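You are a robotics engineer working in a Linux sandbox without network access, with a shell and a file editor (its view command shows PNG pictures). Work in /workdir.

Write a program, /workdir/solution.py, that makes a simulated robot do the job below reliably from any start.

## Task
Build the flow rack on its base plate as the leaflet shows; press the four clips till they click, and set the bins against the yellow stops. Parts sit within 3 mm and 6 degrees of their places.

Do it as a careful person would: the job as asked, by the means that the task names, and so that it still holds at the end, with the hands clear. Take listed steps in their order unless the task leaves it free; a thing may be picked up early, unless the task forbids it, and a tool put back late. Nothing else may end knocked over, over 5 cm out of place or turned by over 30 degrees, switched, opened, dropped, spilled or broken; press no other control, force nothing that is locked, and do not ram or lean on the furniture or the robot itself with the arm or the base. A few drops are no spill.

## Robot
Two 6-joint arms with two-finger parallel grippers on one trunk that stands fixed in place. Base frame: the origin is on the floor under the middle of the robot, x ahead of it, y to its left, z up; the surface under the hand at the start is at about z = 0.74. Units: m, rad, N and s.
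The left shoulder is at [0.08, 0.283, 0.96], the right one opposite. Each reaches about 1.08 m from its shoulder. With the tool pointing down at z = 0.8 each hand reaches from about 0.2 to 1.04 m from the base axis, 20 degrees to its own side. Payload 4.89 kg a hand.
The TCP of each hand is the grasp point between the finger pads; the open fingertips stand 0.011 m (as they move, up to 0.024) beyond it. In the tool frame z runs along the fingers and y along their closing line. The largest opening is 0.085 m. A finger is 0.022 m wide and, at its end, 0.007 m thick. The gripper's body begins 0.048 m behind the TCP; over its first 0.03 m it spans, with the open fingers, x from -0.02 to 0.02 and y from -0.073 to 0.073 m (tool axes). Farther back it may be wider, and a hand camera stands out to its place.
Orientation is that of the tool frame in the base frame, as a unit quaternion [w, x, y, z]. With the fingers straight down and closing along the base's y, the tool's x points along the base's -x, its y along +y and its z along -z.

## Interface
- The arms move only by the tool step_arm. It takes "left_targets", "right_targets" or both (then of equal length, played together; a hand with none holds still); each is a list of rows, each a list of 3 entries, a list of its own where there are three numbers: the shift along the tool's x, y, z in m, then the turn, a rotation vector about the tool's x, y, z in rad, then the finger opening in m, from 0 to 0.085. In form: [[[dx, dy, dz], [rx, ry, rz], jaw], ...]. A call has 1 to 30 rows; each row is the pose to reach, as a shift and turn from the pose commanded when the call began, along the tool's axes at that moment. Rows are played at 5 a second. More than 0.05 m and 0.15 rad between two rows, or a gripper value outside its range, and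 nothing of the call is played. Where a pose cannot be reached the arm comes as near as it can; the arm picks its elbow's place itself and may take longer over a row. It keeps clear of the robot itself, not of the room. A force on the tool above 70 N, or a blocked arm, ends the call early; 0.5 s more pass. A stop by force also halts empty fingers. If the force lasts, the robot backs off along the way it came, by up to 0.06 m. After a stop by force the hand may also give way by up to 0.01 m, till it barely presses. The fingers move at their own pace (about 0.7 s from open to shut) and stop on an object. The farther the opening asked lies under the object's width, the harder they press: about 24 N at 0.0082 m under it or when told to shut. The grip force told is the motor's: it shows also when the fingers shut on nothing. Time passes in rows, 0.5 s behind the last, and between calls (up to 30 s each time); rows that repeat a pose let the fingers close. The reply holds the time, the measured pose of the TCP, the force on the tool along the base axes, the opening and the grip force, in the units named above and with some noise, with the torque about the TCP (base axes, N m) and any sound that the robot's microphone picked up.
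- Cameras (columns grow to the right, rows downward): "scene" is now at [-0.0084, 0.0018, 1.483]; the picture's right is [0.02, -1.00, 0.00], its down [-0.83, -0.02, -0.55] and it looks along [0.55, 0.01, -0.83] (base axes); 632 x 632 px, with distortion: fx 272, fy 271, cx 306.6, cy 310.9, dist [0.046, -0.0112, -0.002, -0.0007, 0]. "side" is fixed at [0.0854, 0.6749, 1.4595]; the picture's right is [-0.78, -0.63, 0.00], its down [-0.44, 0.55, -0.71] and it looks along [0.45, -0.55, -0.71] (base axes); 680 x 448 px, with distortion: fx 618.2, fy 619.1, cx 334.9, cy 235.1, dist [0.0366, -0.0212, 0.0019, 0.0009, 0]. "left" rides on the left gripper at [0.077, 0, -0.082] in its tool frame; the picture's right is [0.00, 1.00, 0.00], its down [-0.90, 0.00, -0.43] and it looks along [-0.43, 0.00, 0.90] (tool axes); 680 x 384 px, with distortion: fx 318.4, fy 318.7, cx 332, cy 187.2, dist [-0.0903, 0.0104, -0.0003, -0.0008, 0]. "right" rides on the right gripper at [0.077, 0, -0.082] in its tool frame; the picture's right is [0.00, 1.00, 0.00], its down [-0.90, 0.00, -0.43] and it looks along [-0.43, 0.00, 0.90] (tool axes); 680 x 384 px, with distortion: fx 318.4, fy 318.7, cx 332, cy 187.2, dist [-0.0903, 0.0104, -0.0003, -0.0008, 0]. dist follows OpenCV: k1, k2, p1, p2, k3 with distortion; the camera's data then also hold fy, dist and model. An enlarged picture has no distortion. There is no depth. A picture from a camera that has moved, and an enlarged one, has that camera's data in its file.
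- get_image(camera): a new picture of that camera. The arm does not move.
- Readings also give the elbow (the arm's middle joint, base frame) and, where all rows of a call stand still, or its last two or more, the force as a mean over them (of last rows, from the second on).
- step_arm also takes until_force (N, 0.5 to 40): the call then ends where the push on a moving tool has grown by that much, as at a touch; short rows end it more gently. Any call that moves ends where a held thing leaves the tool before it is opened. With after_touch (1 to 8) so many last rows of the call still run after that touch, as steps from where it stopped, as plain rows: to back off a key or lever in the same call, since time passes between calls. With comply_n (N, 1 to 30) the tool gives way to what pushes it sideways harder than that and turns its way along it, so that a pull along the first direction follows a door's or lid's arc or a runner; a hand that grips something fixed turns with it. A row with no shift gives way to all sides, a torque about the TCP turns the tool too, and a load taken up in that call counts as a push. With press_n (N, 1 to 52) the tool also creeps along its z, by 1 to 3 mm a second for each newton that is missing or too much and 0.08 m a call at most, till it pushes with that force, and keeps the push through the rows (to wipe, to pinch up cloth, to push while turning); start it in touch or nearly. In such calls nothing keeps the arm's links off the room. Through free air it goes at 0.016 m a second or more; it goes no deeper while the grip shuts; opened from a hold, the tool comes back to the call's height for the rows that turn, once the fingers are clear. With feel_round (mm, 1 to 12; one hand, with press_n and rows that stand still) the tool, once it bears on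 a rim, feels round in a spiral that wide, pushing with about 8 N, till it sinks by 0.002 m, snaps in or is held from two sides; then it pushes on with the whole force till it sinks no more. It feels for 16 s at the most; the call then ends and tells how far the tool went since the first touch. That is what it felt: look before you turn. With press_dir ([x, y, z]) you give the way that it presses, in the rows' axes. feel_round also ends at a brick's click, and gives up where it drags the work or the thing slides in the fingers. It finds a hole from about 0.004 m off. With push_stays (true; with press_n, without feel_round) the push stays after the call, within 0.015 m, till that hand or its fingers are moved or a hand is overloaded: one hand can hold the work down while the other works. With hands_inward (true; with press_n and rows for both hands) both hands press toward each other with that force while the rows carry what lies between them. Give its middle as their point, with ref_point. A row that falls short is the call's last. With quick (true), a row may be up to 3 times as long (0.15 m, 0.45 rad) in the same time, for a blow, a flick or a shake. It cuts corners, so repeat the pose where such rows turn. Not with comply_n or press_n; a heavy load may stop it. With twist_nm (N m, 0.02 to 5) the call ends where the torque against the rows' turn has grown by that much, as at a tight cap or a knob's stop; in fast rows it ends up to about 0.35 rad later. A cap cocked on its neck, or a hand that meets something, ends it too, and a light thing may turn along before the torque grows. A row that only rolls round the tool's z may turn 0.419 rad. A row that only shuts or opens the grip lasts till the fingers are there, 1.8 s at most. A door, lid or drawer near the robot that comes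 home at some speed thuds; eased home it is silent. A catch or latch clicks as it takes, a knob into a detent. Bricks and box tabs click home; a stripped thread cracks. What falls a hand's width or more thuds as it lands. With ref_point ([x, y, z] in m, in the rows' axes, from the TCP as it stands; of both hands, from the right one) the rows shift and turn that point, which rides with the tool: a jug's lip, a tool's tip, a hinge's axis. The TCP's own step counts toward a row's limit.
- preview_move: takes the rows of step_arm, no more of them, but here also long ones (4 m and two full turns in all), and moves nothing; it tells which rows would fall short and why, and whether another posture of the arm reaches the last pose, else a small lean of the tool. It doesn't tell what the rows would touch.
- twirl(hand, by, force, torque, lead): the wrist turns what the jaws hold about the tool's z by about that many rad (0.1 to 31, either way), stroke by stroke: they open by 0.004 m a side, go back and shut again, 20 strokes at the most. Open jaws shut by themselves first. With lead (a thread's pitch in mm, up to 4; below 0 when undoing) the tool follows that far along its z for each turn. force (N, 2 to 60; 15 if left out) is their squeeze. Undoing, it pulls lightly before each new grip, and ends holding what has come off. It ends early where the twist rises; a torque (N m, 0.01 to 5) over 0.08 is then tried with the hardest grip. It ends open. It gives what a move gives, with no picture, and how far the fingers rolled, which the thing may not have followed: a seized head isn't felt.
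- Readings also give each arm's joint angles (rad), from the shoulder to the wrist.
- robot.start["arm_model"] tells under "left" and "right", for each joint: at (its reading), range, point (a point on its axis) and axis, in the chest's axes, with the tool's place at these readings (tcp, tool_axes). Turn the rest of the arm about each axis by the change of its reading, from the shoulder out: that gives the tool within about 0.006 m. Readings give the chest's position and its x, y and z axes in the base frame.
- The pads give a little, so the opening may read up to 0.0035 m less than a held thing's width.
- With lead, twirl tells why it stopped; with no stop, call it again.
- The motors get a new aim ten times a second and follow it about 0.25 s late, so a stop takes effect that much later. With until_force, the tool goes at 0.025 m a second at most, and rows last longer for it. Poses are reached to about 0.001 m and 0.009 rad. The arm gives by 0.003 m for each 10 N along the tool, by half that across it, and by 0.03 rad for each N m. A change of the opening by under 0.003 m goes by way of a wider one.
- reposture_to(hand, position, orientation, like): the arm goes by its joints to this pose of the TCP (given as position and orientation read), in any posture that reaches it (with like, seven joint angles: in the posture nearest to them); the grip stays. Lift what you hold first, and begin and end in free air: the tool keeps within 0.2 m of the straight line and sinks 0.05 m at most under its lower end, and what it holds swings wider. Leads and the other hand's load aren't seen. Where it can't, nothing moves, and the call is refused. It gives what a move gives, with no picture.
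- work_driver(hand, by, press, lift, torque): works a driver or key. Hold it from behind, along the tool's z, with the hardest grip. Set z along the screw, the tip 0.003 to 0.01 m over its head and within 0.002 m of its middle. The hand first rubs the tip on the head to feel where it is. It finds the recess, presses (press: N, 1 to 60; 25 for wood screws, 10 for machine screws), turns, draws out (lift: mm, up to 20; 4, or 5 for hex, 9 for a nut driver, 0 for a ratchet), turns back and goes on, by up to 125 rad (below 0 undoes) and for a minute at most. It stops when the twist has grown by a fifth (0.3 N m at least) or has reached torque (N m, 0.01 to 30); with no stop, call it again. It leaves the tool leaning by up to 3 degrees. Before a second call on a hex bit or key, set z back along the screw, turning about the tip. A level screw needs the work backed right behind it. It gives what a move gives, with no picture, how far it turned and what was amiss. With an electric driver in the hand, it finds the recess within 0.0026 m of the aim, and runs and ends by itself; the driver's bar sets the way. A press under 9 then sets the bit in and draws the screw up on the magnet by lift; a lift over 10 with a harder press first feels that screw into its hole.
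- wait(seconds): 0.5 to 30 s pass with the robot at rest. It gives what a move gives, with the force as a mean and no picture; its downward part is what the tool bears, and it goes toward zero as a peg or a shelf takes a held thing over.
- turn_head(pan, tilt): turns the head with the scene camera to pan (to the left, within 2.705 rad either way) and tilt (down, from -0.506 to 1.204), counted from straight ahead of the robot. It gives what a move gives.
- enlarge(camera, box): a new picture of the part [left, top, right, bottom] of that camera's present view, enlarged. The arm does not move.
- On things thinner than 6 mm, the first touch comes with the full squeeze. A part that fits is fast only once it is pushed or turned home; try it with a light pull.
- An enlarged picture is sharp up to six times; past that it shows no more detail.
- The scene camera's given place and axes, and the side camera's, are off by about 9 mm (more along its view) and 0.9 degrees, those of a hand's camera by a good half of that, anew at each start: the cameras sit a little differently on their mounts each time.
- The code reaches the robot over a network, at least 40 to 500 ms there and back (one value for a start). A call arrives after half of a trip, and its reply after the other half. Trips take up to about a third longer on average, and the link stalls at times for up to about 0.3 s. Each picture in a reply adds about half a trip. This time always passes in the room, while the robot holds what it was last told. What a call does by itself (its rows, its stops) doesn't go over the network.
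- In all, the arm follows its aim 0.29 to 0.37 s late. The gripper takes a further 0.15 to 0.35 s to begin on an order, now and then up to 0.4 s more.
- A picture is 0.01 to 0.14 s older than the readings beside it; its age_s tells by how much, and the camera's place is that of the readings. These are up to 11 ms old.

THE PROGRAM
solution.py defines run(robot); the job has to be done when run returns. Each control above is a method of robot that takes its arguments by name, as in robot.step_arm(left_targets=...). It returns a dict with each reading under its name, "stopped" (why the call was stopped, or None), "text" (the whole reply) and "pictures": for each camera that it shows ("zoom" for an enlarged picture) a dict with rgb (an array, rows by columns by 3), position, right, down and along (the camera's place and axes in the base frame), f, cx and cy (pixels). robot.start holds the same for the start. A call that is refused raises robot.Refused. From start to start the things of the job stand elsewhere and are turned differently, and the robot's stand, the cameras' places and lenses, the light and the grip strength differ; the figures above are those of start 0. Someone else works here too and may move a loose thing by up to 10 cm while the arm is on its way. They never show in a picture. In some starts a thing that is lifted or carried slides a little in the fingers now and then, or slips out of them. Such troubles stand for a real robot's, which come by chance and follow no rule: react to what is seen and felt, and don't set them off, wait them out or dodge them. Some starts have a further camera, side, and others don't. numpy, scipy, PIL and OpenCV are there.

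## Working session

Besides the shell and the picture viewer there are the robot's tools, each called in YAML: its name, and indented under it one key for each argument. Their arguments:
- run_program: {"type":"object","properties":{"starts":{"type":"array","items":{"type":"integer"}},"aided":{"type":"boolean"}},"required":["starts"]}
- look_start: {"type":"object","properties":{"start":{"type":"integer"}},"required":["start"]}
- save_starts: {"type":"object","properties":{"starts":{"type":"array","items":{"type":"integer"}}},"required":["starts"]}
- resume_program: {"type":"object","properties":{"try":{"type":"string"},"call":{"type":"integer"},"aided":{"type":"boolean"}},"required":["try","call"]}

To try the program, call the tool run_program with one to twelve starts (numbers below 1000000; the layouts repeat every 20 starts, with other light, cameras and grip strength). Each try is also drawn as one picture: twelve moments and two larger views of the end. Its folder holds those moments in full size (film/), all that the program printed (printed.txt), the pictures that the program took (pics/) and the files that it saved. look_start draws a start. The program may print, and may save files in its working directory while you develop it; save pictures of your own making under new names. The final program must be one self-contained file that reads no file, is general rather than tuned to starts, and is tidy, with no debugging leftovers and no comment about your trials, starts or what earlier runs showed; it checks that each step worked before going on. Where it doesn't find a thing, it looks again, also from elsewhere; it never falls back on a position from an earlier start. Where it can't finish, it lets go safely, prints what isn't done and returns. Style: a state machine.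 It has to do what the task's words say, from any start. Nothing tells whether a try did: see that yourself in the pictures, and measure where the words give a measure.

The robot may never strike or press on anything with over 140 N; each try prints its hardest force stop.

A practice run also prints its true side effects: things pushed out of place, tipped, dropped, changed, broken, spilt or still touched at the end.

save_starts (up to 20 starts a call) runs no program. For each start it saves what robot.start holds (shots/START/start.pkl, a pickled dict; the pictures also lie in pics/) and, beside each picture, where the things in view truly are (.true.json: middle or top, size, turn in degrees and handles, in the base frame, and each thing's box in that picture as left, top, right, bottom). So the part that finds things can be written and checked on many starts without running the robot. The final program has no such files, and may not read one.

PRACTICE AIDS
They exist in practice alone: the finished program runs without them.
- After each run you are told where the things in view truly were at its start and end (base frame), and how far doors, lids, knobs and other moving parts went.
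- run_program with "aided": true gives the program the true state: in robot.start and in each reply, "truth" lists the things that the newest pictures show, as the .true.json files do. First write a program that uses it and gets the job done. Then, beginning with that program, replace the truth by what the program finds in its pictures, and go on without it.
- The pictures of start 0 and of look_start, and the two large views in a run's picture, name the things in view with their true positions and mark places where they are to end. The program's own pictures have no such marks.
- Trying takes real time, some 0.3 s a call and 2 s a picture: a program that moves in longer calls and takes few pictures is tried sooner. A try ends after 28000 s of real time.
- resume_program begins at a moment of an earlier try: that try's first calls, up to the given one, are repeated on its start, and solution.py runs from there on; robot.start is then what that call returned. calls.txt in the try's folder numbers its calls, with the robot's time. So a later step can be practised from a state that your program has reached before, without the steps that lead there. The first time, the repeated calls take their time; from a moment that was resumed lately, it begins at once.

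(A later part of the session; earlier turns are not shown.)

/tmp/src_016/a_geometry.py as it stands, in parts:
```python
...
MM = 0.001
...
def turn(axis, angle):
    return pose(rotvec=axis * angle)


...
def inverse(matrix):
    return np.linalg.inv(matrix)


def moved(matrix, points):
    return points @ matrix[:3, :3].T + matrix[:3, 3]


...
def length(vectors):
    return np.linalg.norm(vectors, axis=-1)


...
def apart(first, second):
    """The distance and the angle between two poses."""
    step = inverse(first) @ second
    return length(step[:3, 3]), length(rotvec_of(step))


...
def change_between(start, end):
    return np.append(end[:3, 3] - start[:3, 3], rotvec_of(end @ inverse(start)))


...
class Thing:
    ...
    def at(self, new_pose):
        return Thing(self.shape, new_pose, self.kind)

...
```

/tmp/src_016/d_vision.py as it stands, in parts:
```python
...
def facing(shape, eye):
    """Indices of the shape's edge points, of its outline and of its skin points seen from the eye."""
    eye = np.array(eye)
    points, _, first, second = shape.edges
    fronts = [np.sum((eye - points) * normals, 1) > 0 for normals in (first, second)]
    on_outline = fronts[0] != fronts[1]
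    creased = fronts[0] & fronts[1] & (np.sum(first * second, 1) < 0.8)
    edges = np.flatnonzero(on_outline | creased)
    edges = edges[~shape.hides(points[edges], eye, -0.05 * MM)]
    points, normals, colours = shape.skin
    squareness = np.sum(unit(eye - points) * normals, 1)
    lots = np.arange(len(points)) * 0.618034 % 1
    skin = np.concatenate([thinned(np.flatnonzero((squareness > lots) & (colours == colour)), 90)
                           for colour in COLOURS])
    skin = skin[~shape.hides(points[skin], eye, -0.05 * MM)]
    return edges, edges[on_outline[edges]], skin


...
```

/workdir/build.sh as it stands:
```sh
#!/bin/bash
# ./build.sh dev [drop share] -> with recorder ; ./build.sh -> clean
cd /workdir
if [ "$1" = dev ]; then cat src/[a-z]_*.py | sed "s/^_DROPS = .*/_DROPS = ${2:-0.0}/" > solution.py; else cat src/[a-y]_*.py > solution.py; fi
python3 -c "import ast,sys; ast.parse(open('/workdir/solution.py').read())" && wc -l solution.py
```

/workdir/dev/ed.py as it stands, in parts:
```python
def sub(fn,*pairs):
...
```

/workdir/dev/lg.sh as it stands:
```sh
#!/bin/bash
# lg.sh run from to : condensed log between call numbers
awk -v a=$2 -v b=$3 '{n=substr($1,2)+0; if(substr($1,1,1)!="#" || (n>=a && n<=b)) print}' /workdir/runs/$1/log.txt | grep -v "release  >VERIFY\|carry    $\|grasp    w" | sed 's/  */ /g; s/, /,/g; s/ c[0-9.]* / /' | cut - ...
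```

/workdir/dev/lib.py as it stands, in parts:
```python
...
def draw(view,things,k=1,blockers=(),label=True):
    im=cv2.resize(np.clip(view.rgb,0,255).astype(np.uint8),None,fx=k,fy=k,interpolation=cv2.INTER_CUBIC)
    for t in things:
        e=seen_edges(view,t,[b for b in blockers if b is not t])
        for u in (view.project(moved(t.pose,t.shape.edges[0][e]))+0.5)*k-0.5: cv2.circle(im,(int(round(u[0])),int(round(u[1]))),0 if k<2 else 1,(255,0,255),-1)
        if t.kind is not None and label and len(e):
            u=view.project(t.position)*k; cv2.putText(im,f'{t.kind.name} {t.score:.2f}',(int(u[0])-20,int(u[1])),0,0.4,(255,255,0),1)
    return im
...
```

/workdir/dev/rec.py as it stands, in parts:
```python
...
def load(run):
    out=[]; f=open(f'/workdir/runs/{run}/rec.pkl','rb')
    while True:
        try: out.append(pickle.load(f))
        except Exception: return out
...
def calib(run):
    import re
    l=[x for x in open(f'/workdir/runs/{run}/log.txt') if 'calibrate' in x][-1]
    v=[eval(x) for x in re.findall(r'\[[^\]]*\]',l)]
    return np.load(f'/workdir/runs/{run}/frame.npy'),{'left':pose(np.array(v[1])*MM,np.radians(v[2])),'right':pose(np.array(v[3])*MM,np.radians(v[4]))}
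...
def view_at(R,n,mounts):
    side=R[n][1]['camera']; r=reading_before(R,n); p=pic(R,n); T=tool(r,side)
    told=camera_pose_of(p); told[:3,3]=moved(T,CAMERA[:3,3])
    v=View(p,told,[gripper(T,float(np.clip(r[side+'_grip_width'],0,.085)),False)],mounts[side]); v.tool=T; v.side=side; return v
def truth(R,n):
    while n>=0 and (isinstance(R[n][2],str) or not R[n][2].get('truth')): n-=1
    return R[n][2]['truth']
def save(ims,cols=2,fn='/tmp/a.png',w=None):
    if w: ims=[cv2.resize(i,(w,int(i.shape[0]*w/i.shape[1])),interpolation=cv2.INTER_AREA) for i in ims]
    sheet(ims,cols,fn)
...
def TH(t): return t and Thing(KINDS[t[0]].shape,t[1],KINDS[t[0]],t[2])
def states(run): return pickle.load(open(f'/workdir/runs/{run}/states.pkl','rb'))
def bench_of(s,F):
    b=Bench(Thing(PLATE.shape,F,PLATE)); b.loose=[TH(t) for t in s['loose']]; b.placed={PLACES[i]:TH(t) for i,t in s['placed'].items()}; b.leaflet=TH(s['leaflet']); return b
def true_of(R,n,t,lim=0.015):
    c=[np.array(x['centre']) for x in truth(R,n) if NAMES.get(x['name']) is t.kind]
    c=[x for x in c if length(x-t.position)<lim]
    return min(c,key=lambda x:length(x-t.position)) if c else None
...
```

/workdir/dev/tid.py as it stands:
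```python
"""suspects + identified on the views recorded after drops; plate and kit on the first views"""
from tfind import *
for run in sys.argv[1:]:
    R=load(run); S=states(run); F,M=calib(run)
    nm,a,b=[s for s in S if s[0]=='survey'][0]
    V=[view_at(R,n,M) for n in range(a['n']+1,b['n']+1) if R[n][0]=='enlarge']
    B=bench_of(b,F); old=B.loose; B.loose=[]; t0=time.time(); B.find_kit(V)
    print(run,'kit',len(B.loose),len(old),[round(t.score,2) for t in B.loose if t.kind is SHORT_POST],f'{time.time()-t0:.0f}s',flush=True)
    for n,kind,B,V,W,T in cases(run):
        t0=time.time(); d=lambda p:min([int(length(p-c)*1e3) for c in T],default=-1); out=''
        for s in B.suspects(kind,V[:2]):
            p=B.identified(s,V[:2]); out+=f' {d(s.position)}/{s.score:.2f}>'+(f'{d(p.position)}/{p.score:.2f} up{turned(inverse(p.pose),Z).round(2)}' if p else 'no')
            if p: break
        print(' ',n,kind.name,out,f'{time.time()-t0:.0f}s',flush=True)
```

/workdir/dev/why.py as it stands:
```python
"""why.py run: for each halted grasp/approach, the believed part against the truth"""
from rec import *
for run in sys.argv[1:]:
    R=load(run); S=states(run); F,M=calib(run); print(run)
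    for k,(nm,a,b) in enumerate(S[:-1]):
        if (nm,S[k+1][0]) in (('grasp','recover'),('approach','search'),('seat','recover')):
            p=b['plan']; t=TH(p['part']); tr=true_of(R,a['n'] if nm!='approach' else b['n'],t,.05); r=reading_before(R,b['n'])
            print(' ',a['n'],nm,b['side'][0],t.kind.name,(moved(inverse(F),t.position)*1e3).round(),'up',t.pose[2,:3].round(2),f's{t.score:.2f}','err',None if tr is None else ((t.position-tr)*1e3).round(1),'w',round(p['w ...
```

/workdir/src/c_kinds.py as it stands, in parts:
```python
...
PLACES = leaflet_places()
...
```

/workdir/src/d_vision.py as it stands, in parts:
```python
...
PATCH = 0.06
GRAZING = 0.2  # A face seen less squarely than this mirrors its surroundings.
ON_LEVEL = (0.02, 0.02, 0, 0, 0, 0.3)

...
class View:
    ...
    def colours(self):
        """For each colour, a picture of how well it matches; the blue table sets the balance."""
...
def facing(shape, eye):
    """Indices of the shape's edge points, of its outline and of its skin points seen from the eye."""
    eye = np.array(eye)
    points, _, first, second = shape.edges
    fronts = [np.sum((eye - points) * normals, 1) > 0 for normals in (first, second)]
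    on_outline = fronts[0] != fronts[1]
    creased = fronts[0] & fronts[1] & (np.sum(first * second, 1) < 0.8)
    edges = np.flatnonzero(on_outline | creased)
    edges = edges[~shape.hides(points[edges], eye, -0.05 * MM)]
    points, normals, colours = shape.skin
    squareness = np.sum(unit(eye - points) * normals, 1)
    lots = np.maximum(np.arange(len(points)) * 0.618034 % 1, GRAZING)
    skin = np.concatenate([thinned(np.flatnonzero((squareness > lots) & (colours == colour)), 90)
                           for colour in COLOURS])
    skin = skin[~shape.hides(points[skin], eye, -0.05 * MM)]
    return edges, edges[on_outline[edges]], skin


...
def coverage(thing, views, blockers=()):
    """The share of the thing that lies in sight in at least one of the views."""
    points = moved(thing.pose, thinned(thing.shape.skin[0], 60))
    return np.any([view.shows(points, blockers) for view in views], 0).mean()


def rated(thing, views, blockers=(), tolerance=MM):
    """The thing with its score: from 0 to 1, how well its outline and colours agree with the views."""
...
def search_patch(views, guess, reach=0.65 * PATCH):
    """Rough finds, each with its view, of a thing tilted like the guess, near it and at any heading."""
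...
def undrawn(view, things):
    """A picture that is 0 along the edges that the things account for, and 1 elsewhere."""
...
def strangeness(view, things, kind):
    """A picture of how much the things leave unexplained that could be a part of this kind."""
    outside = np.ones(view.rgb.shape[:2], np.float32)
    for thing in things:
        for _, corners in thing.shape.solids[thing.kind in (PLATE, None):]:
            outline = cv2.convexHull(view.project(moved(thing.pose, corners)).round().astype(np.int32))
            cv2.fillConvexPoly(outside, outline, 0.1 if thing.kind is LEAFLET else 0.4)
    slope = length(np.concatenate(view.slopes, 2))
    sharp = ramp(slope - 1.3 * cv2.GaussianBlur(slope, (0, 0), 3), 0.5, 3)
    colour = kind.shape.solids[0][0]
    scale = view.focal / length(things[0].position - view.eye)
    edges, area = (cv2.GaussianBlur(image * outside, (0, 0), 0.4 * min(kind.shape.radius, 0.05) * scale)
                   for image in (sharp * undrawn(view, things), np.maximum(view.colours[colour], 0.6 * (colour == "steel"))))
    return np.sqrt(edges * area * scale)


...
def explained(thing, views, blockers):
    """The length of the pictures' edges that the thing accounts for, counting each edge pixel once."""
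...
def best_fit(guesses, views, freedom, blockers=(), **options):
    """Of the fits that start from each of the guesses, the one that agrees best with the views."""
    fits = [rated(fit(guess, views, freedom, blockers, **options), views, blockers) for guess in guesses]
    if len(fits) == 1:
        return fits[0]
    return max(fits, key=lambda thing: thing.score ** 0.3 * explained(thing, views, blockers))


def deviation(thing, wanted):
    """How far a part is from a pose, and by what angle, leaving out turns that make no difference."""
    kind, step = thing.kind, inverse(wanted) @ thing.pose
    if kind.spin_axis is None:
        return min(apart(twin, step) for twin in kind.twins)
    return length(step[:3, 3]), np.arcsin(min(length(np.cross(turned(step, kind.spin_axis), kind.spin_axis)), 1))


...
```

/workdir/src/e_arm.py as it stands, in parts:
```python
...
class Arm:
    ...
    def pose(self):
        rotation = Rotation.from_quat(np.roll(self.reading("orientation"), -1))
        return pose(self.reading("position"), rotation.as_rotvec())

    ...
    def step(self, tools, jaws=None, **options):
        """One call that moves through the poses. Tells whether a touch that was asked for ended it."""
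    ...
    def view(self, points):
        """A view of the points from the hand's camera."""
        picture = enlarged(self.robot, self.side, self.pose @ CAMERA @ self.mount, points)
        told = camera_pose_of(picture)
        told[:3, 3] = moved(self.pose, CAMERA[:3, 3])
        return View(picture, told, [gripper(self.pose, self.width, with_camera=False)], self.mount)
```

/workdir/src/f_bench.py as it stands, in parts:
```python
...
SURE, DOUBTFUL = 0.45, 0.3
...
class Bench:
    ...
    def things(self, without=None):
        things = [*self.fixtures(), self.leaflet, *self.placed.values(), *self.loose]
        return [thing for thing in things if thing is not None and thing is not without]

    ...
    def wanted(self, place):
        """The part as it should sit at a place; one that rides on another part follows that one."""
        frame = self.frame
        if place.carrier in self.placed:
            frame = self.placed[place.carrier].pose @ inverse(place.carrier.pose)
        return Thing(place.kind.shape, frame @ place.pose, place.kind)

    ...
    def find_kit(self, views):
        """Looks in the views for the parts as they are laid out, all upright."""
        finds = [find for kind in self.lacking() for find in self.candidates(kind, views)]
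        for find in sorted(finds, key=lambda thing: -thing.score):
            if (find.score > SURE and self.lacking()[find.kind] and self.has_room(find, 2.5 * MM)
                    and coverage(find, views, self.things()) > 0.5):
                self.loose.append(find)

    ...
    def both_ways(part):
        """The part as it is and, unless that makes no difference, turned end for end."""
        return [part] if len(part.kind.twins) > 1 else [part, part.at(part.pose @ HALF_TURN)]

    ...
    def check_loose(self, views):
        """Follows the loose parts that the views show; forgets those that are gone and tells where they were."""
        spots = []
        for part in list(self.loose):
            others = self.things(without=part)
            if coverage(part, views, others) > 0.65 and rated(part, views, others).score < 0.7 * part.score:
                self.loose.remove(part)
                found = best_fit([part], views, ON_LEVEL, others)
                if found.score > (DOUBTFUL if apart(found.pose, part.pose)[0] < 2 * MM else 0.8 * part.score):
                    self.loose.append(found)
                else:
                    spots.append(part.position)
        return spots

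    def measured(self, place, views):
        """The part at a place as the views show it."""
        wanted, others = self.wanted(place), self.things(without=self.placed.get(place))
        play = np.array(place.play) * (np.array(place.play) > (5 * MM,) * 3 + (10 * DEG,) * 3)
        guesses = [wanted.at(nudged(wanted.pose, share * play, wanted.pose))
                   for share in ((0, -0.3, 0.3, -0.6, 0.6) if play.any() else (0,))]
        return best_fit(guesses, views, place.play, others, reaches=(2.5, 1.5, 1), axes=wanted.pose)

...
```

```bash
cd /workdir/dev; export OMP_NUM_THREADS=1; echo 015_start32 015_start36 015_start22 015_start28 015_start37 015_start25 | xargs -n3 -P2 python3 tid.py; python3 - <<'EOF'
from rec import *
ims=[]
run='015_start28'; R=load(run); S=states(run); F,M=calib(run)
nm,a,b=[s for s in S if s[0]=='approach' and s[1]['n']==210][0]; B=bench_of(a,F); v=view_at(R,b['n'],M)
for t in B.loose: print(t.kind.name,coverage(t,[v],B.things(without=t)).round(2),round(rated(t,[v],B.things(without=t)).score,2),round(t.score,2))
ims.append(draw(v,[t for t in B.loose if coverage(t,[v])>.3],1,B.things()))
run='015_start36'; R=load(run); S=states(run); F,M=calib(run)
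nm,a,b=[s for s in S if s[0]=='approach' and s[1]['n']==389][0]; B=bench_of(a,F); v=view_at(R,b['n'],M); ims.append(draw(v,B.loose,1,B.things()))
run='015_start22'; R=load(run); S=states(run); F,M=calib(run)
for k,(nm,a,b) in enumerate(S):
    if nm=='grasp' and S[k+1][0]=='recover': v=view_at(R,a['n'],M); ims.append(draw(v,[TH(a['plan']['part'])],1))
    if nm=='verify' and b['n']-a['n']>10: v=view_at(R,a['n']+1,M); ims.append(draw(v,[bench_of(a,F).wanted(PLACES[a['place']])],1)); print(a['n'])
save(ims,2)
EOF
python3 why.py 015_start22; ./lg.sh 015_start22 200 250
```

```text
015_start32 kit 18 19 [0.75, 0.72] 18s
015_start28 kit 19 19 [0.7, 0.7] 18s
  80 cream post  0/0.86>0/0.86 up[ 0. -0.  1.] 3s
015_start37 kit 19 19 [0.81, 0.72] 18s
015_start36 kit 19 19 [0.81, 0.76] 18s
015_start25 kit 18 19 [0.81, 0.73] 18s
015_start22 kit 19 19 [0.73, 0.73] 17s
rail 0.98 0.77 0.93
sign 0.02 0.0 0.87
track 0.78 0.72 0.84
track 0.0 0.0 0.8
clip 0.0 0.0 0.78
clip 1.0 0.52 0.75
yellow bin 0.55 0.39 0.74
red bin 0.13 0.49 0.74
clip 0.85 0.47 0.73
clip 0.0 0.0 0.68
rail 1.0 0.32 0.64
015_start22
  128 grasp l saddle [-242.  207.   22.] up [0. 0. 1.] s0.84 err [ 0.5 -1.3 -1.2] w 43 tilt 0 tool off [-1.4 -0.6 -0.4] [-1.  0.  1.]
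#201 428+11 approach s0.73->0.84 [-0.8,0.7,0.0]
#210 452+0 align inhand [0.8,-0.7,-1.2] [-0.0,-0.6,0.0] s0.80
#211 452+6 seat off [0.7,0.1,0.1] [0.0,-0.1,0.0] F[0.2,0.1,0.5] click False
#223 examine saddle s0.80 OK s0.79 [676.0,3.3,819.4] up [-0.01,-0.0,1.0]
#215 462+14 verify >CHOOSE s0.79 [-0.4,0.3,0.6] [-0.1,0.6,-0.2]
#223 476+0 choose saddle (front right) right saddle at [676.0,3.3,819.4] -> saddle (front right) h0.0 w43 tilt 1/0 gap 6.0/6.0
#225 476+10 approach s0.79->0.83 [-0.4,-0.1,0.0]
#233 498+0 align inhand [1.0,-0.7,-0.9] [0.0,-0.0,0.3] s0.67
#234 498+6 seat off [-0.1,0.3,0.9] [-0.1,-0.0,0.0] F[0.0,-0.3,0.4] click False
#238 508+0 verify >CHOOSE s0.85 [-0.5,0.4,0.0] [0.0,0.0,-0.1]
#239 508+20 choose rail (back) left rail at [716.8,70.8,760.8] -> rail (back) h1.0 w28 tilt 0/0 gap 3.5/6.0
#244 528+13 approach s0.73->0.73 [-0.6,-0.3,0.0]
```

View /tmp/a.png

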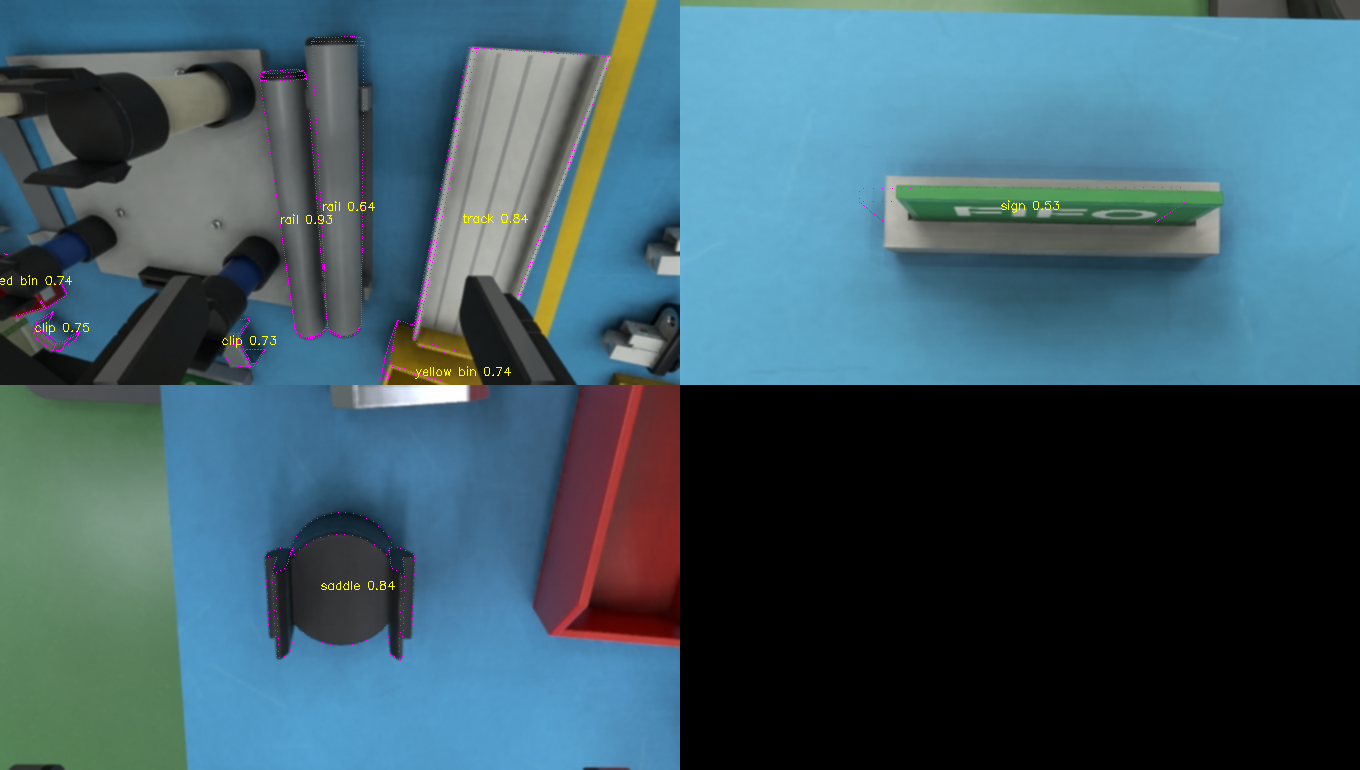

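```bash
cd /workdir/dev; export OMP_NUM_THREADS=1; grep -h -m1 survey ../runs/015_start36/log.txt | cut -c1-220; python3 - <<'EOF'
from rec import *
for run in ('015_start32','015_start25'):
    R=load(run); S=states(run); F,M=calib(run)
    nm,a,b=[s for s in S if s[0]=='survey'][0]
    V=[view_at(R,n,M) for n in range(a['n']+1,b['n']+1) if R[n][0]=='enlarge']
    B=bench_of(b,F); old=B.loose; B.loose=[]; B.find_kit(V)
    for t in old:
        if not any(o.kind is t.kind and length(o.position-t.position)<.003 for o in B.loose):
            print(run,t.kind.name,moved(inverse(F),t.position),t.score,rated(t,V,B.things()).score,[(o.kind.name,o.score) for o in B.loose if length(o.position-t.position)<.03],[(round(f.score,2),round(length(f.position-t.position),3)) for f,_ in search_patch(V,t)])
run='015_start22'; R=load(run); S=states(run); F,M=calib(run)
nm,a,b=[s for s in S if s[0]=='verify' and s[1]['n']==215][0]; B=bench_of(a,F); p=PLACES[a['place']]
V=[view_at(R,n,M) for n in range(a['n']+1,b['n']+1) if R[n][0]=='enlarge']; w=B.wanted(p)
for vs in [V[:1],V]:
    m=B.measured(p,vs); print(m.score,(change_between(w.pose,m.pose)*[1e3,1e3,1e3,57,57,57]).round(1),rated(w,vs,B.things()).score)
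    for sh in (0,-.3,.3,-.6,.6):
        m=best_fit([w.at(w.pose@turn(Z,sh*np.pi/2))],vs,p.play,B.things(),reaches=(2.5,1.5,1),axes=w.pose); print('  ',sh,round(m.score,2),round(explained(m,vs,B.things()),2),(change_between(w.pose,m.pose)*[1e3,1e3,1e3,57,57,57]).round(1))
print([x for x in truth(R,223) if 'saddle' in x['name'] and length(x['centre']-w.position)<.01])
save([draw(v,[w],1,B.things()) for v in V],2)
EOF
```

```text
#36      92+52  c19.0 survey   lack [] rai0.94 red0.90 rai0.89 cre0.89 cre0.89 yel0.86 tra0.83 blu0.81 sad0.81 cli0.78 cli0.75 blu0.75 sad0.75 cli0.75 cli0.73 tra0.72 sad0.68 sad0.66 sig0.53
015_start32 track [0.0783 0.2476 0.019 ] 0.8124715233869013 0.8254952766033148 [] [(np.float64(0.76), np.float64(0.0))]
015_start25 blue post [-0.1377  0.091   0.035 ] 0.7100445701646451 0.7061846125740628 [] [(np.float64(0.71), np.float64(0.001)), (np.float64(0.76), np.float64(0.0))]
015_start25 saddle [-0.2419 -0.179   0.022 ] 0.6848027798906278 0.6486577452765735 [('blue post', 0.7323125585525166)] [(np.float64(0.8), np.float64(0.0))]
0.8573253762756676 [-0.4  0.1  0.   0.   0.   0. ] 0.8068665945977794
   0 0.86 1.13 [-0.4  0.1  0.   0.   0.   0. ]
   -0.3 0.36 0.52 [ -0.    0.3   0.    0.    0.  -22.5]
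   0.3 0.38 0.51 [-0.3  0.2  0.   0.   0.  23.8]
   -0.6 0.33 0.34 [ -0.5   0.1   0.    0.    0.  -57.4]
   0.6 0.34 0.33 [-0.5  0.1  0.   0.   0.  58. ]
0.8121048766461658 [-0.2 -0.1  0.   0.   0.  -0. ] 0.8042205316983657
   0 0.81 2.28 [-0.2 -0.1  0.   0.   0.  -0. ]
   -0.3 0.36 1.07 [  0.    0.2   0.    0.    0.  -24.2]
   0.3 0.37 1.09 [-0.1  0.1  0.   0.   0.  23.5]
   -0.6 0.32 0.72 [ -0.3   0.    0.    0.    0.  -57.6]
   0.6 0.35 0.79 [-0.2  0.1  0.   0.   0.  57.1]
[{'name': 'black pipe saddle', 'centre': [0.676, 0.004, 0.82], 'size': [0.036, 0.043, 0.044], 'yaw': 135.0, 'tilt': 0, 'foot_top_z': [0.798, 0.842]}]
```

```bash
cd /workdir/dev && grep -n "def apart" -A5 ../src/a_geometry.py; python3 - <<'EOF'
from ed import sub
sub('d_vision.py','lots = np.maximum(np.arange(len(points)) * 0.618034 % 1, GRAZING)','lots = np.arange(len(points)) * 0.618034 % 1',
'GRAZING = 0.2  # A face seen less squarely than this mirrors its surroundings.\n','',
'return min(apart(twin, step) for twin in kind.twins)','return length(step[:3, 3]), min(apart(twin, step)[1] for twin in kind.twins)',
'''    edges, area = (cv2.GaussianBlur(image * outside, (0, 0), 0.4 * min(kind.shape.radius, 0.05) * scale)
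                   for image in (sharp * undrawn(view, things), np.maximum(view.colours[colour], 0.6 * (colour == "steel"))))''',
'''    coloured = np.maximum(view.colours[colour], 0.6 * (colour == "steel"))
    edges, area = (cv2.GaussianBlur(image * outside, (0, 0), 0.4 * min(kind.shape.radius, 0.05) * scale)
                   for image in (sharp * undrawn(view, things), coloured))''')
sub('f_bench.py',
'''                self.loose.remove(part)
                found = best_fit([part], views, ON_LEVEL, others)
                if found.score > (DOUBTFUL if apart(found.pose, part.pose)[0] < 2 * MM else 0.8 * part.score):
                    self.loose.append(found)
                else:
                    spots.append(part.position)''',
'''                found = best_fit([part], views, ON_LEVEL, others)
                if found.score > 0.8 * part.score:
                    self.loose[self.loose.index(part)] = found
                elif found.score < DOUBTFUL or apart(found.pose, part.pose)[0] > 4 * MM:
                    self.loose.remove(part)
                    spots.append(part.position)''')
EOF
export OMP_NUM_THREADS=1; python3 - <<'EOF'
from rec import *
for run in sorted(d.split('/')[-2] for d in glob.glob('../runs/015_*/states.pkl')):
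    R=load(run); S=states(run); F,M=calib(run); out=[]
    for nm,a,b in S:
        if nm=='approach' and R[b['n']][0]=='enlarge':
            B=bench_of(a,F); v=view_at(R,b['n'],M); t=min(B.loose,key=lambda t:length(t.position-a['plan']['part'][1][:3,3])); B.loose.remove(t)
            s=best_fit(B.both_ways(t),[v],ON_LEVEL,B.things()); B.loose.append(s); old=list(B.loose)
            if s.score<max(.6*t.score,SURE)+.1: out.append(f"{b['n']} {t.kind.name} {t.score:.2f}>{s.score:.2f}")
            for p in B.check_loose([v]):
                o=[o for o in old if length(o.position-p)<1e-6][0]; f=best_fit([o],[v],ON_LEVEL,B.things()); tr=true_of(R,b['n'],o)
                out.append(f"{b['n']} LOST {o.kind.name} {f.score:.2f} {length(f.position-p)*1e3:.1f} true {tr is not None}")
    print(run,out[:6])
EOF
```

```text
82:def apart(first, second):
83-    """The distance and the angle between two poses."""
84-    step = inverse(first) @ second
85-    return length(step[:3, 3]), length(rotvec_of(step))
86-
87-
015_start22 []
015_start25 []
015_start28 ['648 sign 0.72>0.19']
015_start32 ['135 blue post 0.73>0.25', '152 blue post 0.75>0.26', '169 blue post 0.85>0.29', '186 blue post 0.81>0.29', '204 blue post 0.77>0.27', '232 blue post 0.81>0.23']
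015_start33 []
015_start36 ['392 sign 0.53>0.39']
015_start37 []
015_start38 []
```

```bash
cd /workdir && ./build.sh dev && rm -rf /tmp/src_018 && cp -r src /tmp/src_018; cd dev; OMP_NUM_THREADS=1 python3 fake.py 4
```

```text
2330 solution.py
END None sign 19 447.2 6 deep 0.244
```

run_program:
  starts: [52,53,48,43,41,51,54,55]
  aided: true

```text
start 52: the program ran to its end; ended at 977 s after 433 calls; force stops 0; side effects: none; picture: runs/018_start52/film.png
truly, at the start (base frame, m): long cream post middle [0.445, 0.002, 0.787], turned -91.0 degrees; black pipe saddle middle [0.284, -0.187, 0.762], turned -104.0 degrees; long cream post middle [0.335, -0.378, 0.787], turned 160.0 degrees; black pipe saddle middle [0.247, -0.403, 0.762], turned 8.0 degrees; short blue post middle [0.223, -0.283, 0.775], turned 51.0 degrees; black pipe saddle middle [0.267, -0.128, 0.762], turned -99.0 degrees; short blue post middle [0.363, -0.31, 0.775], turned -38.0 degrees; black pipe saddle middle [0.367, -0.442, 0.762], turned -95.0 degrees; grey pipe rail middle [0.486, -0.13, 0.76], turned 0.0 degrees; grey pipe rail middle [0.481, -0.346, 0.762], turned -61.0 degrees; white glide track middle [0.574, -0.042, 0.759], turned -95.0 degrees; small red bin middle [0.351, -0.055, 0.761], turned 16.0 degrees; white glide track middle [0.49, -0.547, 0.759], turned -62.0 degrees; small yellow bin middle [0.348, -0.545, 0.761], turned 1.0 degrees; green sign middle [0.256, -0.29, 0.766], turned -90.0 degrees; steel pipe clip middle [0.356, -0.192, 0.753], turned 14.0 degrees
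truly, at the end (base frame, m): long cream post middle [0.561, -0.205, 0.795], turned -118.0 degrees; black pipe saddle middle [0.561, -0.375, 0.845], turned 90.0 degrees; long cream post middle [0.561, -0.375, 0.795], turned 155.0 degrees; black pipe saddle middle [0.431, -0.375, 0.82], turned -90.0 degrees; short blue post middle [0.431, -0.375, 0.783], turned 9.0 degrees; black pipe saddle middle [0.561, -0.205, 0.845], turned -90.0 degrees; short blue post middle [0.431, -0.205, 0.783], turned -23.0 degrees; black pipe saddle middle [0.431, -0.205, 0.82], turned 90.0 degrees; grey pipe rail middle [0.561, -0.291, 0.861], turned 90.0 degrees; grey pipe rail middle [0.431, -0.291, 0.836], turned -90.0 degrees; white glide track middle [0.493, -0.253, 0.862], turned -90.0 degrees; small red bin middle [0.437, -0.254, 0.876], turned -90.0 degrees; white glide track middle [0.493, -0.327, 0.862], turned -90.0 degrees; small yellow bin middle [0.437, -0.327, 0.876], turned -90.0 degrees; green sign middle [0.389, -0.29, 0.771], turned 90.0 degrees; steel pipe clip middle [0.561, -0.375, 0.866], turned -90.0 degrees
blue post (front right): the blue post is not seen where it was
blue post (front right): stopped 3 mm above its place
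red bin (left), carry: stopped in row 18 (right hand): the held thing left the tool; the commanded pose is now the measured one
The flow rack is built.

start 53: the program ran to its end; ended at 1085 s after 398 calls; force stops 0; side effects: none; picture: runs/018_start53/film.png
truly, at the start (base frame, m): long cream post middle [0.577, -0.081, 0.787], turned -176.0 degrees; black pipe saddle middle [0.462, -0.104, 0.762], turned -35.0 degrees; long cream post middle [0.813, -0.322, 0.787], turned 131.0 degrees; black pipe saddle middle [0.604, -0.234, 0.762], turned -130.0 degrees; short blue post middle [0.337, 0.044, 0.775], turned -103.0 degrees; black pipe saddle middle [0.408, -0.051, 0.762], turned -155.0 degrees; short blue post middle [0.692, -0.195, 0.775], turned -17.0 degrees; black pipe saddle middle [0.653, -0.309, 0.762], turned 27.0 degrees; grey pipe rail middle [0.577, 0.11, 0.76], turned 45.0 degrees; grey pipe rail middle [0.758, 0.004, 0.762], turned 104.0 degrees; white glide track middle [0.538, 0.186, 0.759], turned 147.0 degrees; small red bin middle [0.423, 0.06, 0.761], turned 48.0 degrees; white glide track middle [0.891, -0.154, 0.759], turned -17.0 degrees; small yellow bin middle [0.753, -0.269, 0.761], turned 49.0 degrees; green sign middle [0.527, -0.165, 0.766], turned -45.0 degrees; steel pipe clip middle [0.514, -0.047, 0.753], turned -12.0 degrees
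truly, at the end (base frame, m): long cream post middle [0.683, 0.11, 0.795], turned -155.0 degrees; black pipe saddle middle [0.683, 0.111, 0.845], turned -45.0 degrees; long cream post middle [0.803, -0.01, 0.795], turned 164.0 degrees; black pipe saddle middle [0.712, -0.102, 0.82], turned 135.0 degrees; short blue post middle [0.591, 0.019, 0.783], turned -117.0 degrees; black pipe saddle middle [0.803, -0.01, 0.845], turned 135.0 degrees; short blue post middle [0.712, -0.102, 0.783], turned -10.0 degrees; black pipe saddle middle [0.591, 0.019, 0.82], turned -45.0 degrees; grey pipe rail middle [0.651, -0.041, 0.836], turned 135.0 degrees; grey pipe rail middle [0.744, 0.049, 0.861], turned 135.0 degrees; white glide track middle [0.669, 0.029, 0.862], turned -45.0 degrees; small red bin middle [0.63, -0.012, 0.876], turned -45.0 degrees; white glide track middle [0.721, -0.023, 0.862], turned -45.0 degrees; small yellow bin middle [0.681, -0.062, 0.876], turned -46.0 degrees; green sign middle [0.622, -0.071, 0.771], turned 135.0 degrees; steel pipe clip middle [0.803, -0.01, 0.866], turned -45.0 degrees
The flow rack is built.

start 48: the program ran to its end; ended at 1553 s after 582 calls; force stops 0; side effects: none; picture: runs/018_start48/film.png
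truly, at the start (base frame, m): long cream post middle [0.564, 0.119, 0.787], turned 166.0 degrees; black pipe saddle middle [0.395, -0.002, 0.762], turned 25.0 degrees; long cream post middle [0.784, -0.276, 0.787], turned -43.0 degrees; black pipe saddle middle [0.545, -0.22, 0.762], turned 144.0 degrees; short blue post middle [0.525, 0.081, 0.775], turned -24.0 degrees; black pipe saddle middle [0.469, -0.022, 0.762], turned 114.0 degrees; short blue post middle [0.62, -0.196, 0.775], turned 56.0 degrees; black pipe saddle middle [0.671, -0.312, 0.762], turned 40.0 degrees; grey pipe rail middle [0.733, -0.07, 0.754], turned 45.0 degrees; grey pipe rail middle [0.768, -0.081, 0.76], turned 45.0 degrees; white glide track middle [0.481, 0.221, 0.759], turned -42.0 degrees; small red bin middle [0.386, 0.102, 0.761], turned 45.0 degrees; white glide track middle [0.833, -0.144, 0.759], turned -50.0 degrees; small yellow bin middle [0.721, -0.234, 0.761], turned 34.0 degrees; green sign middle [0.492, -0.13, 0.766], turned -45.0 degrees; steel pipe clip middle [0.536, -0.044, 0.753], turned -57.0 degrees
truly, at the end (base frame, m): long cream post middle [0.648, 0.146, 0.795], turned 174.0 degrees; black pipe saddle middle [0.768, 0.026, 0.845], turned -45.0 degrees; long cream post middle [0.768, 0.025, 0.795], turned -16.0 degrees; black pipe saddle middle [0.556, 0.054, 0.82], turned 135.0 degrees; short blue post middle [0.556, 0.054, 0.783], turned -34.0 degrees; black pipe saddle middle [0.648, 0.146, 0.845], turned 135.0 degrees; short blue post middle [0.676, -0.067, 0.783], turned 165.0 degrees; black pipe saddle middle [0.676, -0.067, 0.82], turned -45.0 degrees; grey pipe rail middle [0.617, -0.007, 0.836], turned 135.0 degrees; grey pipe rail middle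 [0.708, 0.086, 0.861], turned -45.0 degrees; white glide track middle [0.634, 0.064, 0.862], turned -45.0 degrees; small red bin middle [0.595, 0.024, 0.876], turned -45.0 degrees; white glide track middle [0.686, 0.012, 0.862], turned -45.0 degrees; small yellow bin middle [0.648, -0.027, 0.876], turned -45.0 degrees; green sign middle [0.587, -0.036, 0.771], turned 135.0 degrees; steel pipe clip middle [0.676, -0.067, 0.841], turned -45.0 degrees
blue post (front right), carry: stopped in row 9 (right hand): the held thing left the tool; the commanded pose is now the measured one
saddle (back left), grasp: the fingers closed to 30 mm
saddle (front left): stopped 4 mm above its place
The flow rack is built.

start 43: the program ran to its end; ended at 901 s after 390 calls; force stops 0; side effects: none; picture: runs/018_start43/film.png
truly, at the start (base frame, m): long cream post middle [0.474, -0.004, 0.787], turned -90.0 degrees; black pipe saddle middle [0.427, -0.135, 0.762], turned -43.0 degrees; long cream post middle [0.57, -0.134, 0.787], turned 168.0 degrees; black pipe saddle middle [0.534, -0.288, 0.762], turned 114.0 degrees; short blue post middle [0.481, -0.089, 0.775], turned 116.0 degrees; black pipe saddle middle [0.371, -0.085, 0.762], turned -164.0 degrees; short blue post middle [0.435, -0.202, 0.775], turned 140.0 degrees; black pipe saddle middle [0.663, -0.289, 0.762], turned -8.0 degrees; grey pipe rail middle [0.684, -0.018, 0.762], turned 138.0 degrees; grey pipe rail middle [0.768, -0.151, 0.76], turned 45.0 degrees; white glide track middle [0.504, 0.148, 0.759], turned -51.0 degrees; small red bin middle [0.395, 0.047, 0.761], turned 50.0 degrees; white glide track middle [0.907, -0.13, 0.759], turned -43.0 degrees; small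 yellow bin middle [0.796, -0.268, 0.761], turned 41.0 degrees; green sign middle [0.492, -0.201, 0.766], turned -45.0 degrees; steel pipe clip middle [0.603, -0.243, 0.753], turned 146.0 degrees
truly, at the end (base frame, m): long cream post middle [0.648, 0.075, 0.795], turned -61.0 degrees; black pipe saddle middle [0.556, -0.017, 0.82], turned -45.0 degrees; long cream post middle [0.768, -0.045, 0.795], turned 174.0 degrees; black pipe saddle middle [0.676, -0.137, 0.82], turned 135.0 degrees; short blue post middle [0.556, -0.017, 0.783], turned 122.0 degrees; black pipe saddle middle [0.768, -0.045, 0.845], turned 135.0 degrees; short blue post middle [0.676, -0.137, 0.783], turned 149.0 degrees; black pipe saddle middle [0.648, 0.075, 0.845], turned -45.0 degrees; grey pipe rail middle [0.708, 0.015, 0.861], turned 135.0 degrees; grey pipe rail middle [0.617, -0.077, 0.836], turned 135.0 degrees; white glide track middle [0.633, -0.006, 0.862], turned -45.0 degrees; small red bin middle [0.594, -0.046, 0.876], turned -45.0 degrees; white glide track middle [0.685, -0.058, 0.862], turned -45.0 degrees; small yellow bin middle [0.645, -0.097, 0.876], turned -45.0 degrees; green sign middle [0.586, -0.106, 0.771], turned 135.0 degrees; steel pipe clip middle [0.768, -0.045, 0.866], turned 135.0 degrees
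red bin (left): stopped 12 mm above its place
red bin (left): stopped 12 mm above its place
The flow rack is built.

start 41: the program ran to its end; ended at 1212 s after 493 calls; force stops 0; side effects: none; picture: runs/018_start41/film.png
truly, at the start (base frame, m): long cream post middle [0.66, 0.144, 0.787], turned -78.0 degrees; black pipe saddle middle [0.666, -0.049, 0.762], turned -95.0 degrees; long cream post middle [0.918, -0.199, 0.787], turned -117.0 degrees; black pipe saddle middle [0.714, -0.175, 0.762], turned 9.0 degrees; short blue post middle [0.398, 0.105, 0.775], turned -10.0 degrees; black pipe saddle middle [0.478, 0.024, 0.762], turned -91.0 degrees; short blue post middle [0.575, 0.119, 0.775], turned 34.0 degrees; black pipe saddle middle [0.734, -0.093, 0.762], turned 105.0 degrees; grey pipe rail middle [0.768, 0.089, 0.762], turned 65.0 degrees; grey pipe rail middle [0.874, -0.045, 0.76], turned 45.0 degrees; white glide track middle [0.601, 0.262, 0.759], turned -43.0 degrees; small red bin middle [0.5, 0.152, 0.761], turned 36.0 degrees; white glide track middle [0.928, -0.097, 0.759], turned -42.0 degrees; small yellow bin middle [0.836, -0.231, 0.761], turned 139.0 degrees; green sign middle [0.598, -0.095, 0.766], turned -45.0 degrees; steel pipe clip middle [0.555, -0.017, 0.753], turned 134.0 degrees
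truly, at the end (base frame, m): long cream post middle [0.754, 0.181, 0.795], turned -80.0 degrees; black pipe saddle middle [0.874, 0.06, 0.845], turned 135.0 degrees; long cream post middle [0.874, 0.061, 0.795], turned -124.0 degrees; black pipe saddle middle [0.662, 0.089, 0.82], turned -45.0 degrees; short blue post middle [0.782, -0.031, 0.783], turned -52.0 degrees; black pipe saddle middle [0.753, 0.181, 0.845], turned -45.0 degrees; short blue post middle [0.662, 0.089, 0.783], turned 32.0 degrees; black pipe saddle middle [0.782, -0.031, 0.82], turned -45.0 degrees; grey pipe rail middle [0.814, 0.12, 0.861], turned -45.0 degrees; grey pipe rail middle [0.723, 0.028, 0.836], turned 135.0 degrees; white glide track middle [0.738, 0.099, 0.862], turned -45.0 degrees; small red bin middle [0.699, 0.059, 0.876], turned -45.0 degrees; white glide track middle [0.791, 0.047, 0.862], turned -45.0 degrees; small yellow bin middle [0.751, 0.008, 0.876], turned -45.0 degrees; green sign middle [0.692, -0.001, 0.771], turned 135.0 degrees; steel pipe clip middle [0.874, 0.06, 0.866], turned -45.0 degrees
cream post (back right): stopped 3 mm above its place
cream post (back right): stopped 3 mm above its place
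cream post (back right): stopped 4 mm above its place
cream post (back right): stopped 3 mm above its place
cream post (back right): stopped 3 mm above its place
cream post (back right): stopped 3 mm above its place
cream post (back right), seat: the part does not go in
track (right), carry: stopped in row 13 (right hand): the held thing left the tool; the commanded pose is now the measured one
The flow rack is built.

start 51: the program ran to its end; ended at 993 s after 441 calls; force stops 0; side effects: none; picture: runs/018_start51/film.png
truly, at the start (base frame, m): long cream post middle [0.47, 0.048, 0.787], turned 160.0 degrees; black pipe saddle middle [0.591, -0.017, 0.762], turned 51.0 degrees; long cream post middle [0.476, -0.122, 0.787], turned 4.0 degrees; black pipe saddle middle [0.579, -0.169, 0.762], turned 71.0 degrees; short blue post middle [0.477, 0.141, 0.775], turned -67.0 degrees; black pipe saddle middle [0.403, 0.062, 0.762], turned -44.0 degrees; short blue post middle [0.941, 0.014, 0.775], turned -36.0 degrees; black pipe saddle middle [0.642, -0.227, 0.762], turned 37.0 degrees; grey pipe rail middle [0.705, 0.106, 0.762], turned -137.0 degrees; grey pipe rail middle [0.768, -0.01, 0.76], turned 45.0 degrees; white glide track middle [0.532, 0.335, 0.759], turned -49.0 degrees; small red bin middle [0.394, 0.167, 0.761], turned 52.0 degrees; white glide track middle [0.82, -0.05, 0.759], turned -43.0 degrees; small yellow bin middle [0.711, -0.165, 0.761], turned 38.0 degrees; green sign middle [0.492, -0.059, 0.766], turned -45.0 degrees; steel pipe clip middle [0.536, 0.021, 0.753], turned -51.0 degrees
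truly, at the end (base frame, m): long cream post middle [0.648, 0.216, 0.795], turned -172.0 degrees; black pipe saddle middle [0.556, 0.125, 0.82], turned -45.0 degrees; long cream post middle [0.768, 0.096, 0.795], turned 19.0 degrees; black pipe saddle middle [0.768, 0.096, 0.845], turned 135.0 degrees; short blue post middle [0.556, 0.124, 0.783], turned -53.0 degrees; black pipe saddle middle [0.648, 0.216, 0.845], turned -45.0 degrees; short blue post middle [0.676, 0.004, 0.783], turned -138.0 degrees; black pipe saddle middle [0.676, 0.004, 0.82], turned -45.0 degrees; grey pipe rail middle [0.708, 0.156, 0.861], turned 135.0 degrees; grey pipe rail middle [0.617, 0.065, 0.836], turned 135.0 degrees; white glide track middle [0.686, 0.082, 0.862], turned -45.0 degrees; small red bin middle [0.596, 0.095, 0.876], turned -45.0 degrees; white glide track middle [0.634, 0.134, 0.862], turned -45.0 degrees; small yellow bin middle [0.648, 0.043, 0.876], turned -45.0 degrees; green sign middle [0.587, 0.035, 0.771], turned 135.0 degrees; steel pipe clip middle [0.676, 0.004, 0.841], turned -45.0 degrees
track (right), align: the part has slid too far in the fingers
red bin (left): stopped 12 mm above its place
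red bin (left): stopped 12 mm above its place
red bin (left): stopped 12 mm above its place
red bin (left): stopped 12 mm above its place
The flow rack is built.

start 54: the program ran to its end; ended at 1013 s after 419 calls; force stops 0; side effects: none; picture: runs/018_start54/film.png
truly, at the start (base frame, m): long cream post middle [0.477, 0.038, 0.787], turned -68.0 degrees; black pipe saddle middle [0.388, -0.037, 0.762], turned -34.0 degrees; long cream post middle [0.823, -0.153, 0.787], turned 176.0 degrees; black pipe saddle middle [0.512, -0.155, 0.762], turned -60.0 degrees; short blue post middle [0.6, -0.158, 0.775], turned -35.0 degrees; black pipe saddle middle [0.32, 0.031, 0.762], turned -17.0 degrees; short blue post middle [0.561, -0.214, 0.775], turned -121.0 degrees; black pipe saddle middle [0.656, -0.315, 0.762], turned 122.0 degrees; grey pipe rail middle [0.506, 0.181, 0.76], turned 45.0 degrees; grey pipe rail middle [0.662, 0.069, 0.762], turned -80.0 degrees; white glide track middle [0.445, 0.242, 0.759], turned 123.0 degrees; small red bin middle [0.351, 0.127, 0.761], turned 42.0 degrees; white glide track middle [0.813, -0.067, 0.759], turned -43.0 degrees; small yellow bin middle [0.674, -0.222, 0.761], turned 42.0 degrees; green sign middle [0.457, -0.095, 0.766], turned -45.0 degrees; steel pipe clip middle [0.567, -0.094, 0.753], turned -63.0 degrees
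truly, at the end (base frame, m): long cream post middle [0.612, 0.181, 0.795], turned -61.0 degrees; black pipe saddle middle [0.612, 0.181, 0.845], turned -45.0 degrees; long cream post middle [0.733, 0.061, 0.795], turned -161.0 degrees; black pipe saddle middle [0.733, 0.061, 0.845], turned -45.0 degrees; short blue post middle [0.521, 0.089, 0.783], turned -16.0 degrees; black pipe saddle middle [0.521, 0.089, 0.82], turned -45.0 degrees; short blue post middle [0.641, -0.031, 0.783], turned -97.0 degrees; black pipe saddle middle [0.641, -0.031, 0.82], turned 135.0 degrees; grey pipe rail middle [0.581, 0.029, 0.836], turned 135.0 degrees; grey pipe rail middle [0.672, 0.121, 0.861], turned -45.0 degrees; white glide track middle [0.65, 0.048, 0.862], turned -45.0 degrees; small red bin middle [0.56, 0.059, 0.876], turned -45.0 degrees; white glide track middle [0.598, 0.099, 0.862], turned -45.0 degrees; small yellow bin middle [0.611, 0.009, 0.876], turned -45.0 degrees; green sign middle [0.552, 0.0, 0.771], turned 135.0 degrees; steel pipe clip middle [0.733, 0.061, 0.866], turned -45.0 degrees
red bin (left): stopped 12 mm above its place
red bin (left): stopped 12 mm above its place
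red bin (left): stopped 12 mm above its place
red bin (left): stopped 12 mm above its place
The flow rack is built.

start 55: the program ran to its end; ended at 1090 s after 483 calls; force stops 0; side effects: none; picture: runs/018_start55/film.png
truly, at the start (base frame, m): long cream post middle [0.649, -0.079, 0.787], turned -119.0 degrees; black pipe saddle middle [0.397, -0.038, 0.762], turned -23.0 degrees; long cream post middle [0.398, 0.065, 0.787], turned -94.0 degrees; black pipe saddle middle [0.508, -0.156, 0.762], turned 90.0 degrees; short blue post middle [0.456, 0.04, 0.775], turned -38.0 degrees; black pipe saddle middle [0.346, 0.019, 0.762], turned -53.0 degrees; short blue post middle [0.597, -0.123, 0.775], turned 59.0 degrees; black pipe saddle middle [0.565, -0.199, 0.762], turned -16.0 degrees; grey pipe rail middle [0.506, 0.181, 0.76], turned 45.0 degrees; grey pipe rail middle [0.613, 0.09, 0.762], turned -27.0 degrees; white glide track middle [0.483, 0.269, 0.759], turned -43.0 degrees; small red bin middle [0.356, 0.146, 0.761], turned 48.0 degrees; white glide track middle [0.832, -0.088, 0.759], turned -56.0 degrees; small yellow bin middle [0.677, -0.223, 0.761], turned 169.0 degrees; green sign middle [0.457, -0.095, 0.766], turned -45.0 degrees; steel pipe clip middle [0.478, -0.016, 0.753], turned -27.0 degrees
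truly, at the end (base frame, m): long cream post middle [0.733, 0.061, 0.795], turned -114.0 degrees; black pipe saddle middle [0.733, 0.061, 0.845], turned -45.0 degrees; long cream post middle [0.612, 0.181, 0.795], turned -91.0 degrees; black pipe saddle middle [0.641, -0.031, 0.82], turned 135.0 degrees; short blue post middle [0.521, 0.089, 0.783], turned -45.0 degrees; black pipe saddle middle [0.612, 0.181, 0.845], turned -45.0 degrees; short blue post middle [0.641, -0.031, 0.783], turned 68.0 degrees; black pipe saddle middle [0.521, 0.09, 0.82], turned -45.0 degrees; grey pipe rail middle [0.672, 0.121, 0.861], turned 135.0 degrees; grey pipe rail middle [0.581, 0.029, 0.836], turned 135.0 degrees; white glide track middle [0.598, 0.099, 0.862], turned -45.0 degrees; small red bin middle [0.56, 0.06, 0.876], turned -45.0 degrees; white glide track middle [0.65, 0.047, 0.862], turned -45.0 degrees; small yellow bin middle [0.611, 0.008, 0.876], turned -45.0 degrees; green sign middle [0.552, 0.0, 0.771], turned 135.0 degrees; steel pipe clip middle [0.612, 0.181, 0.866], turned -45.0 degrees
clip (back left), grasp: the fingers closed to 30 mm
The flow rack is built.
```

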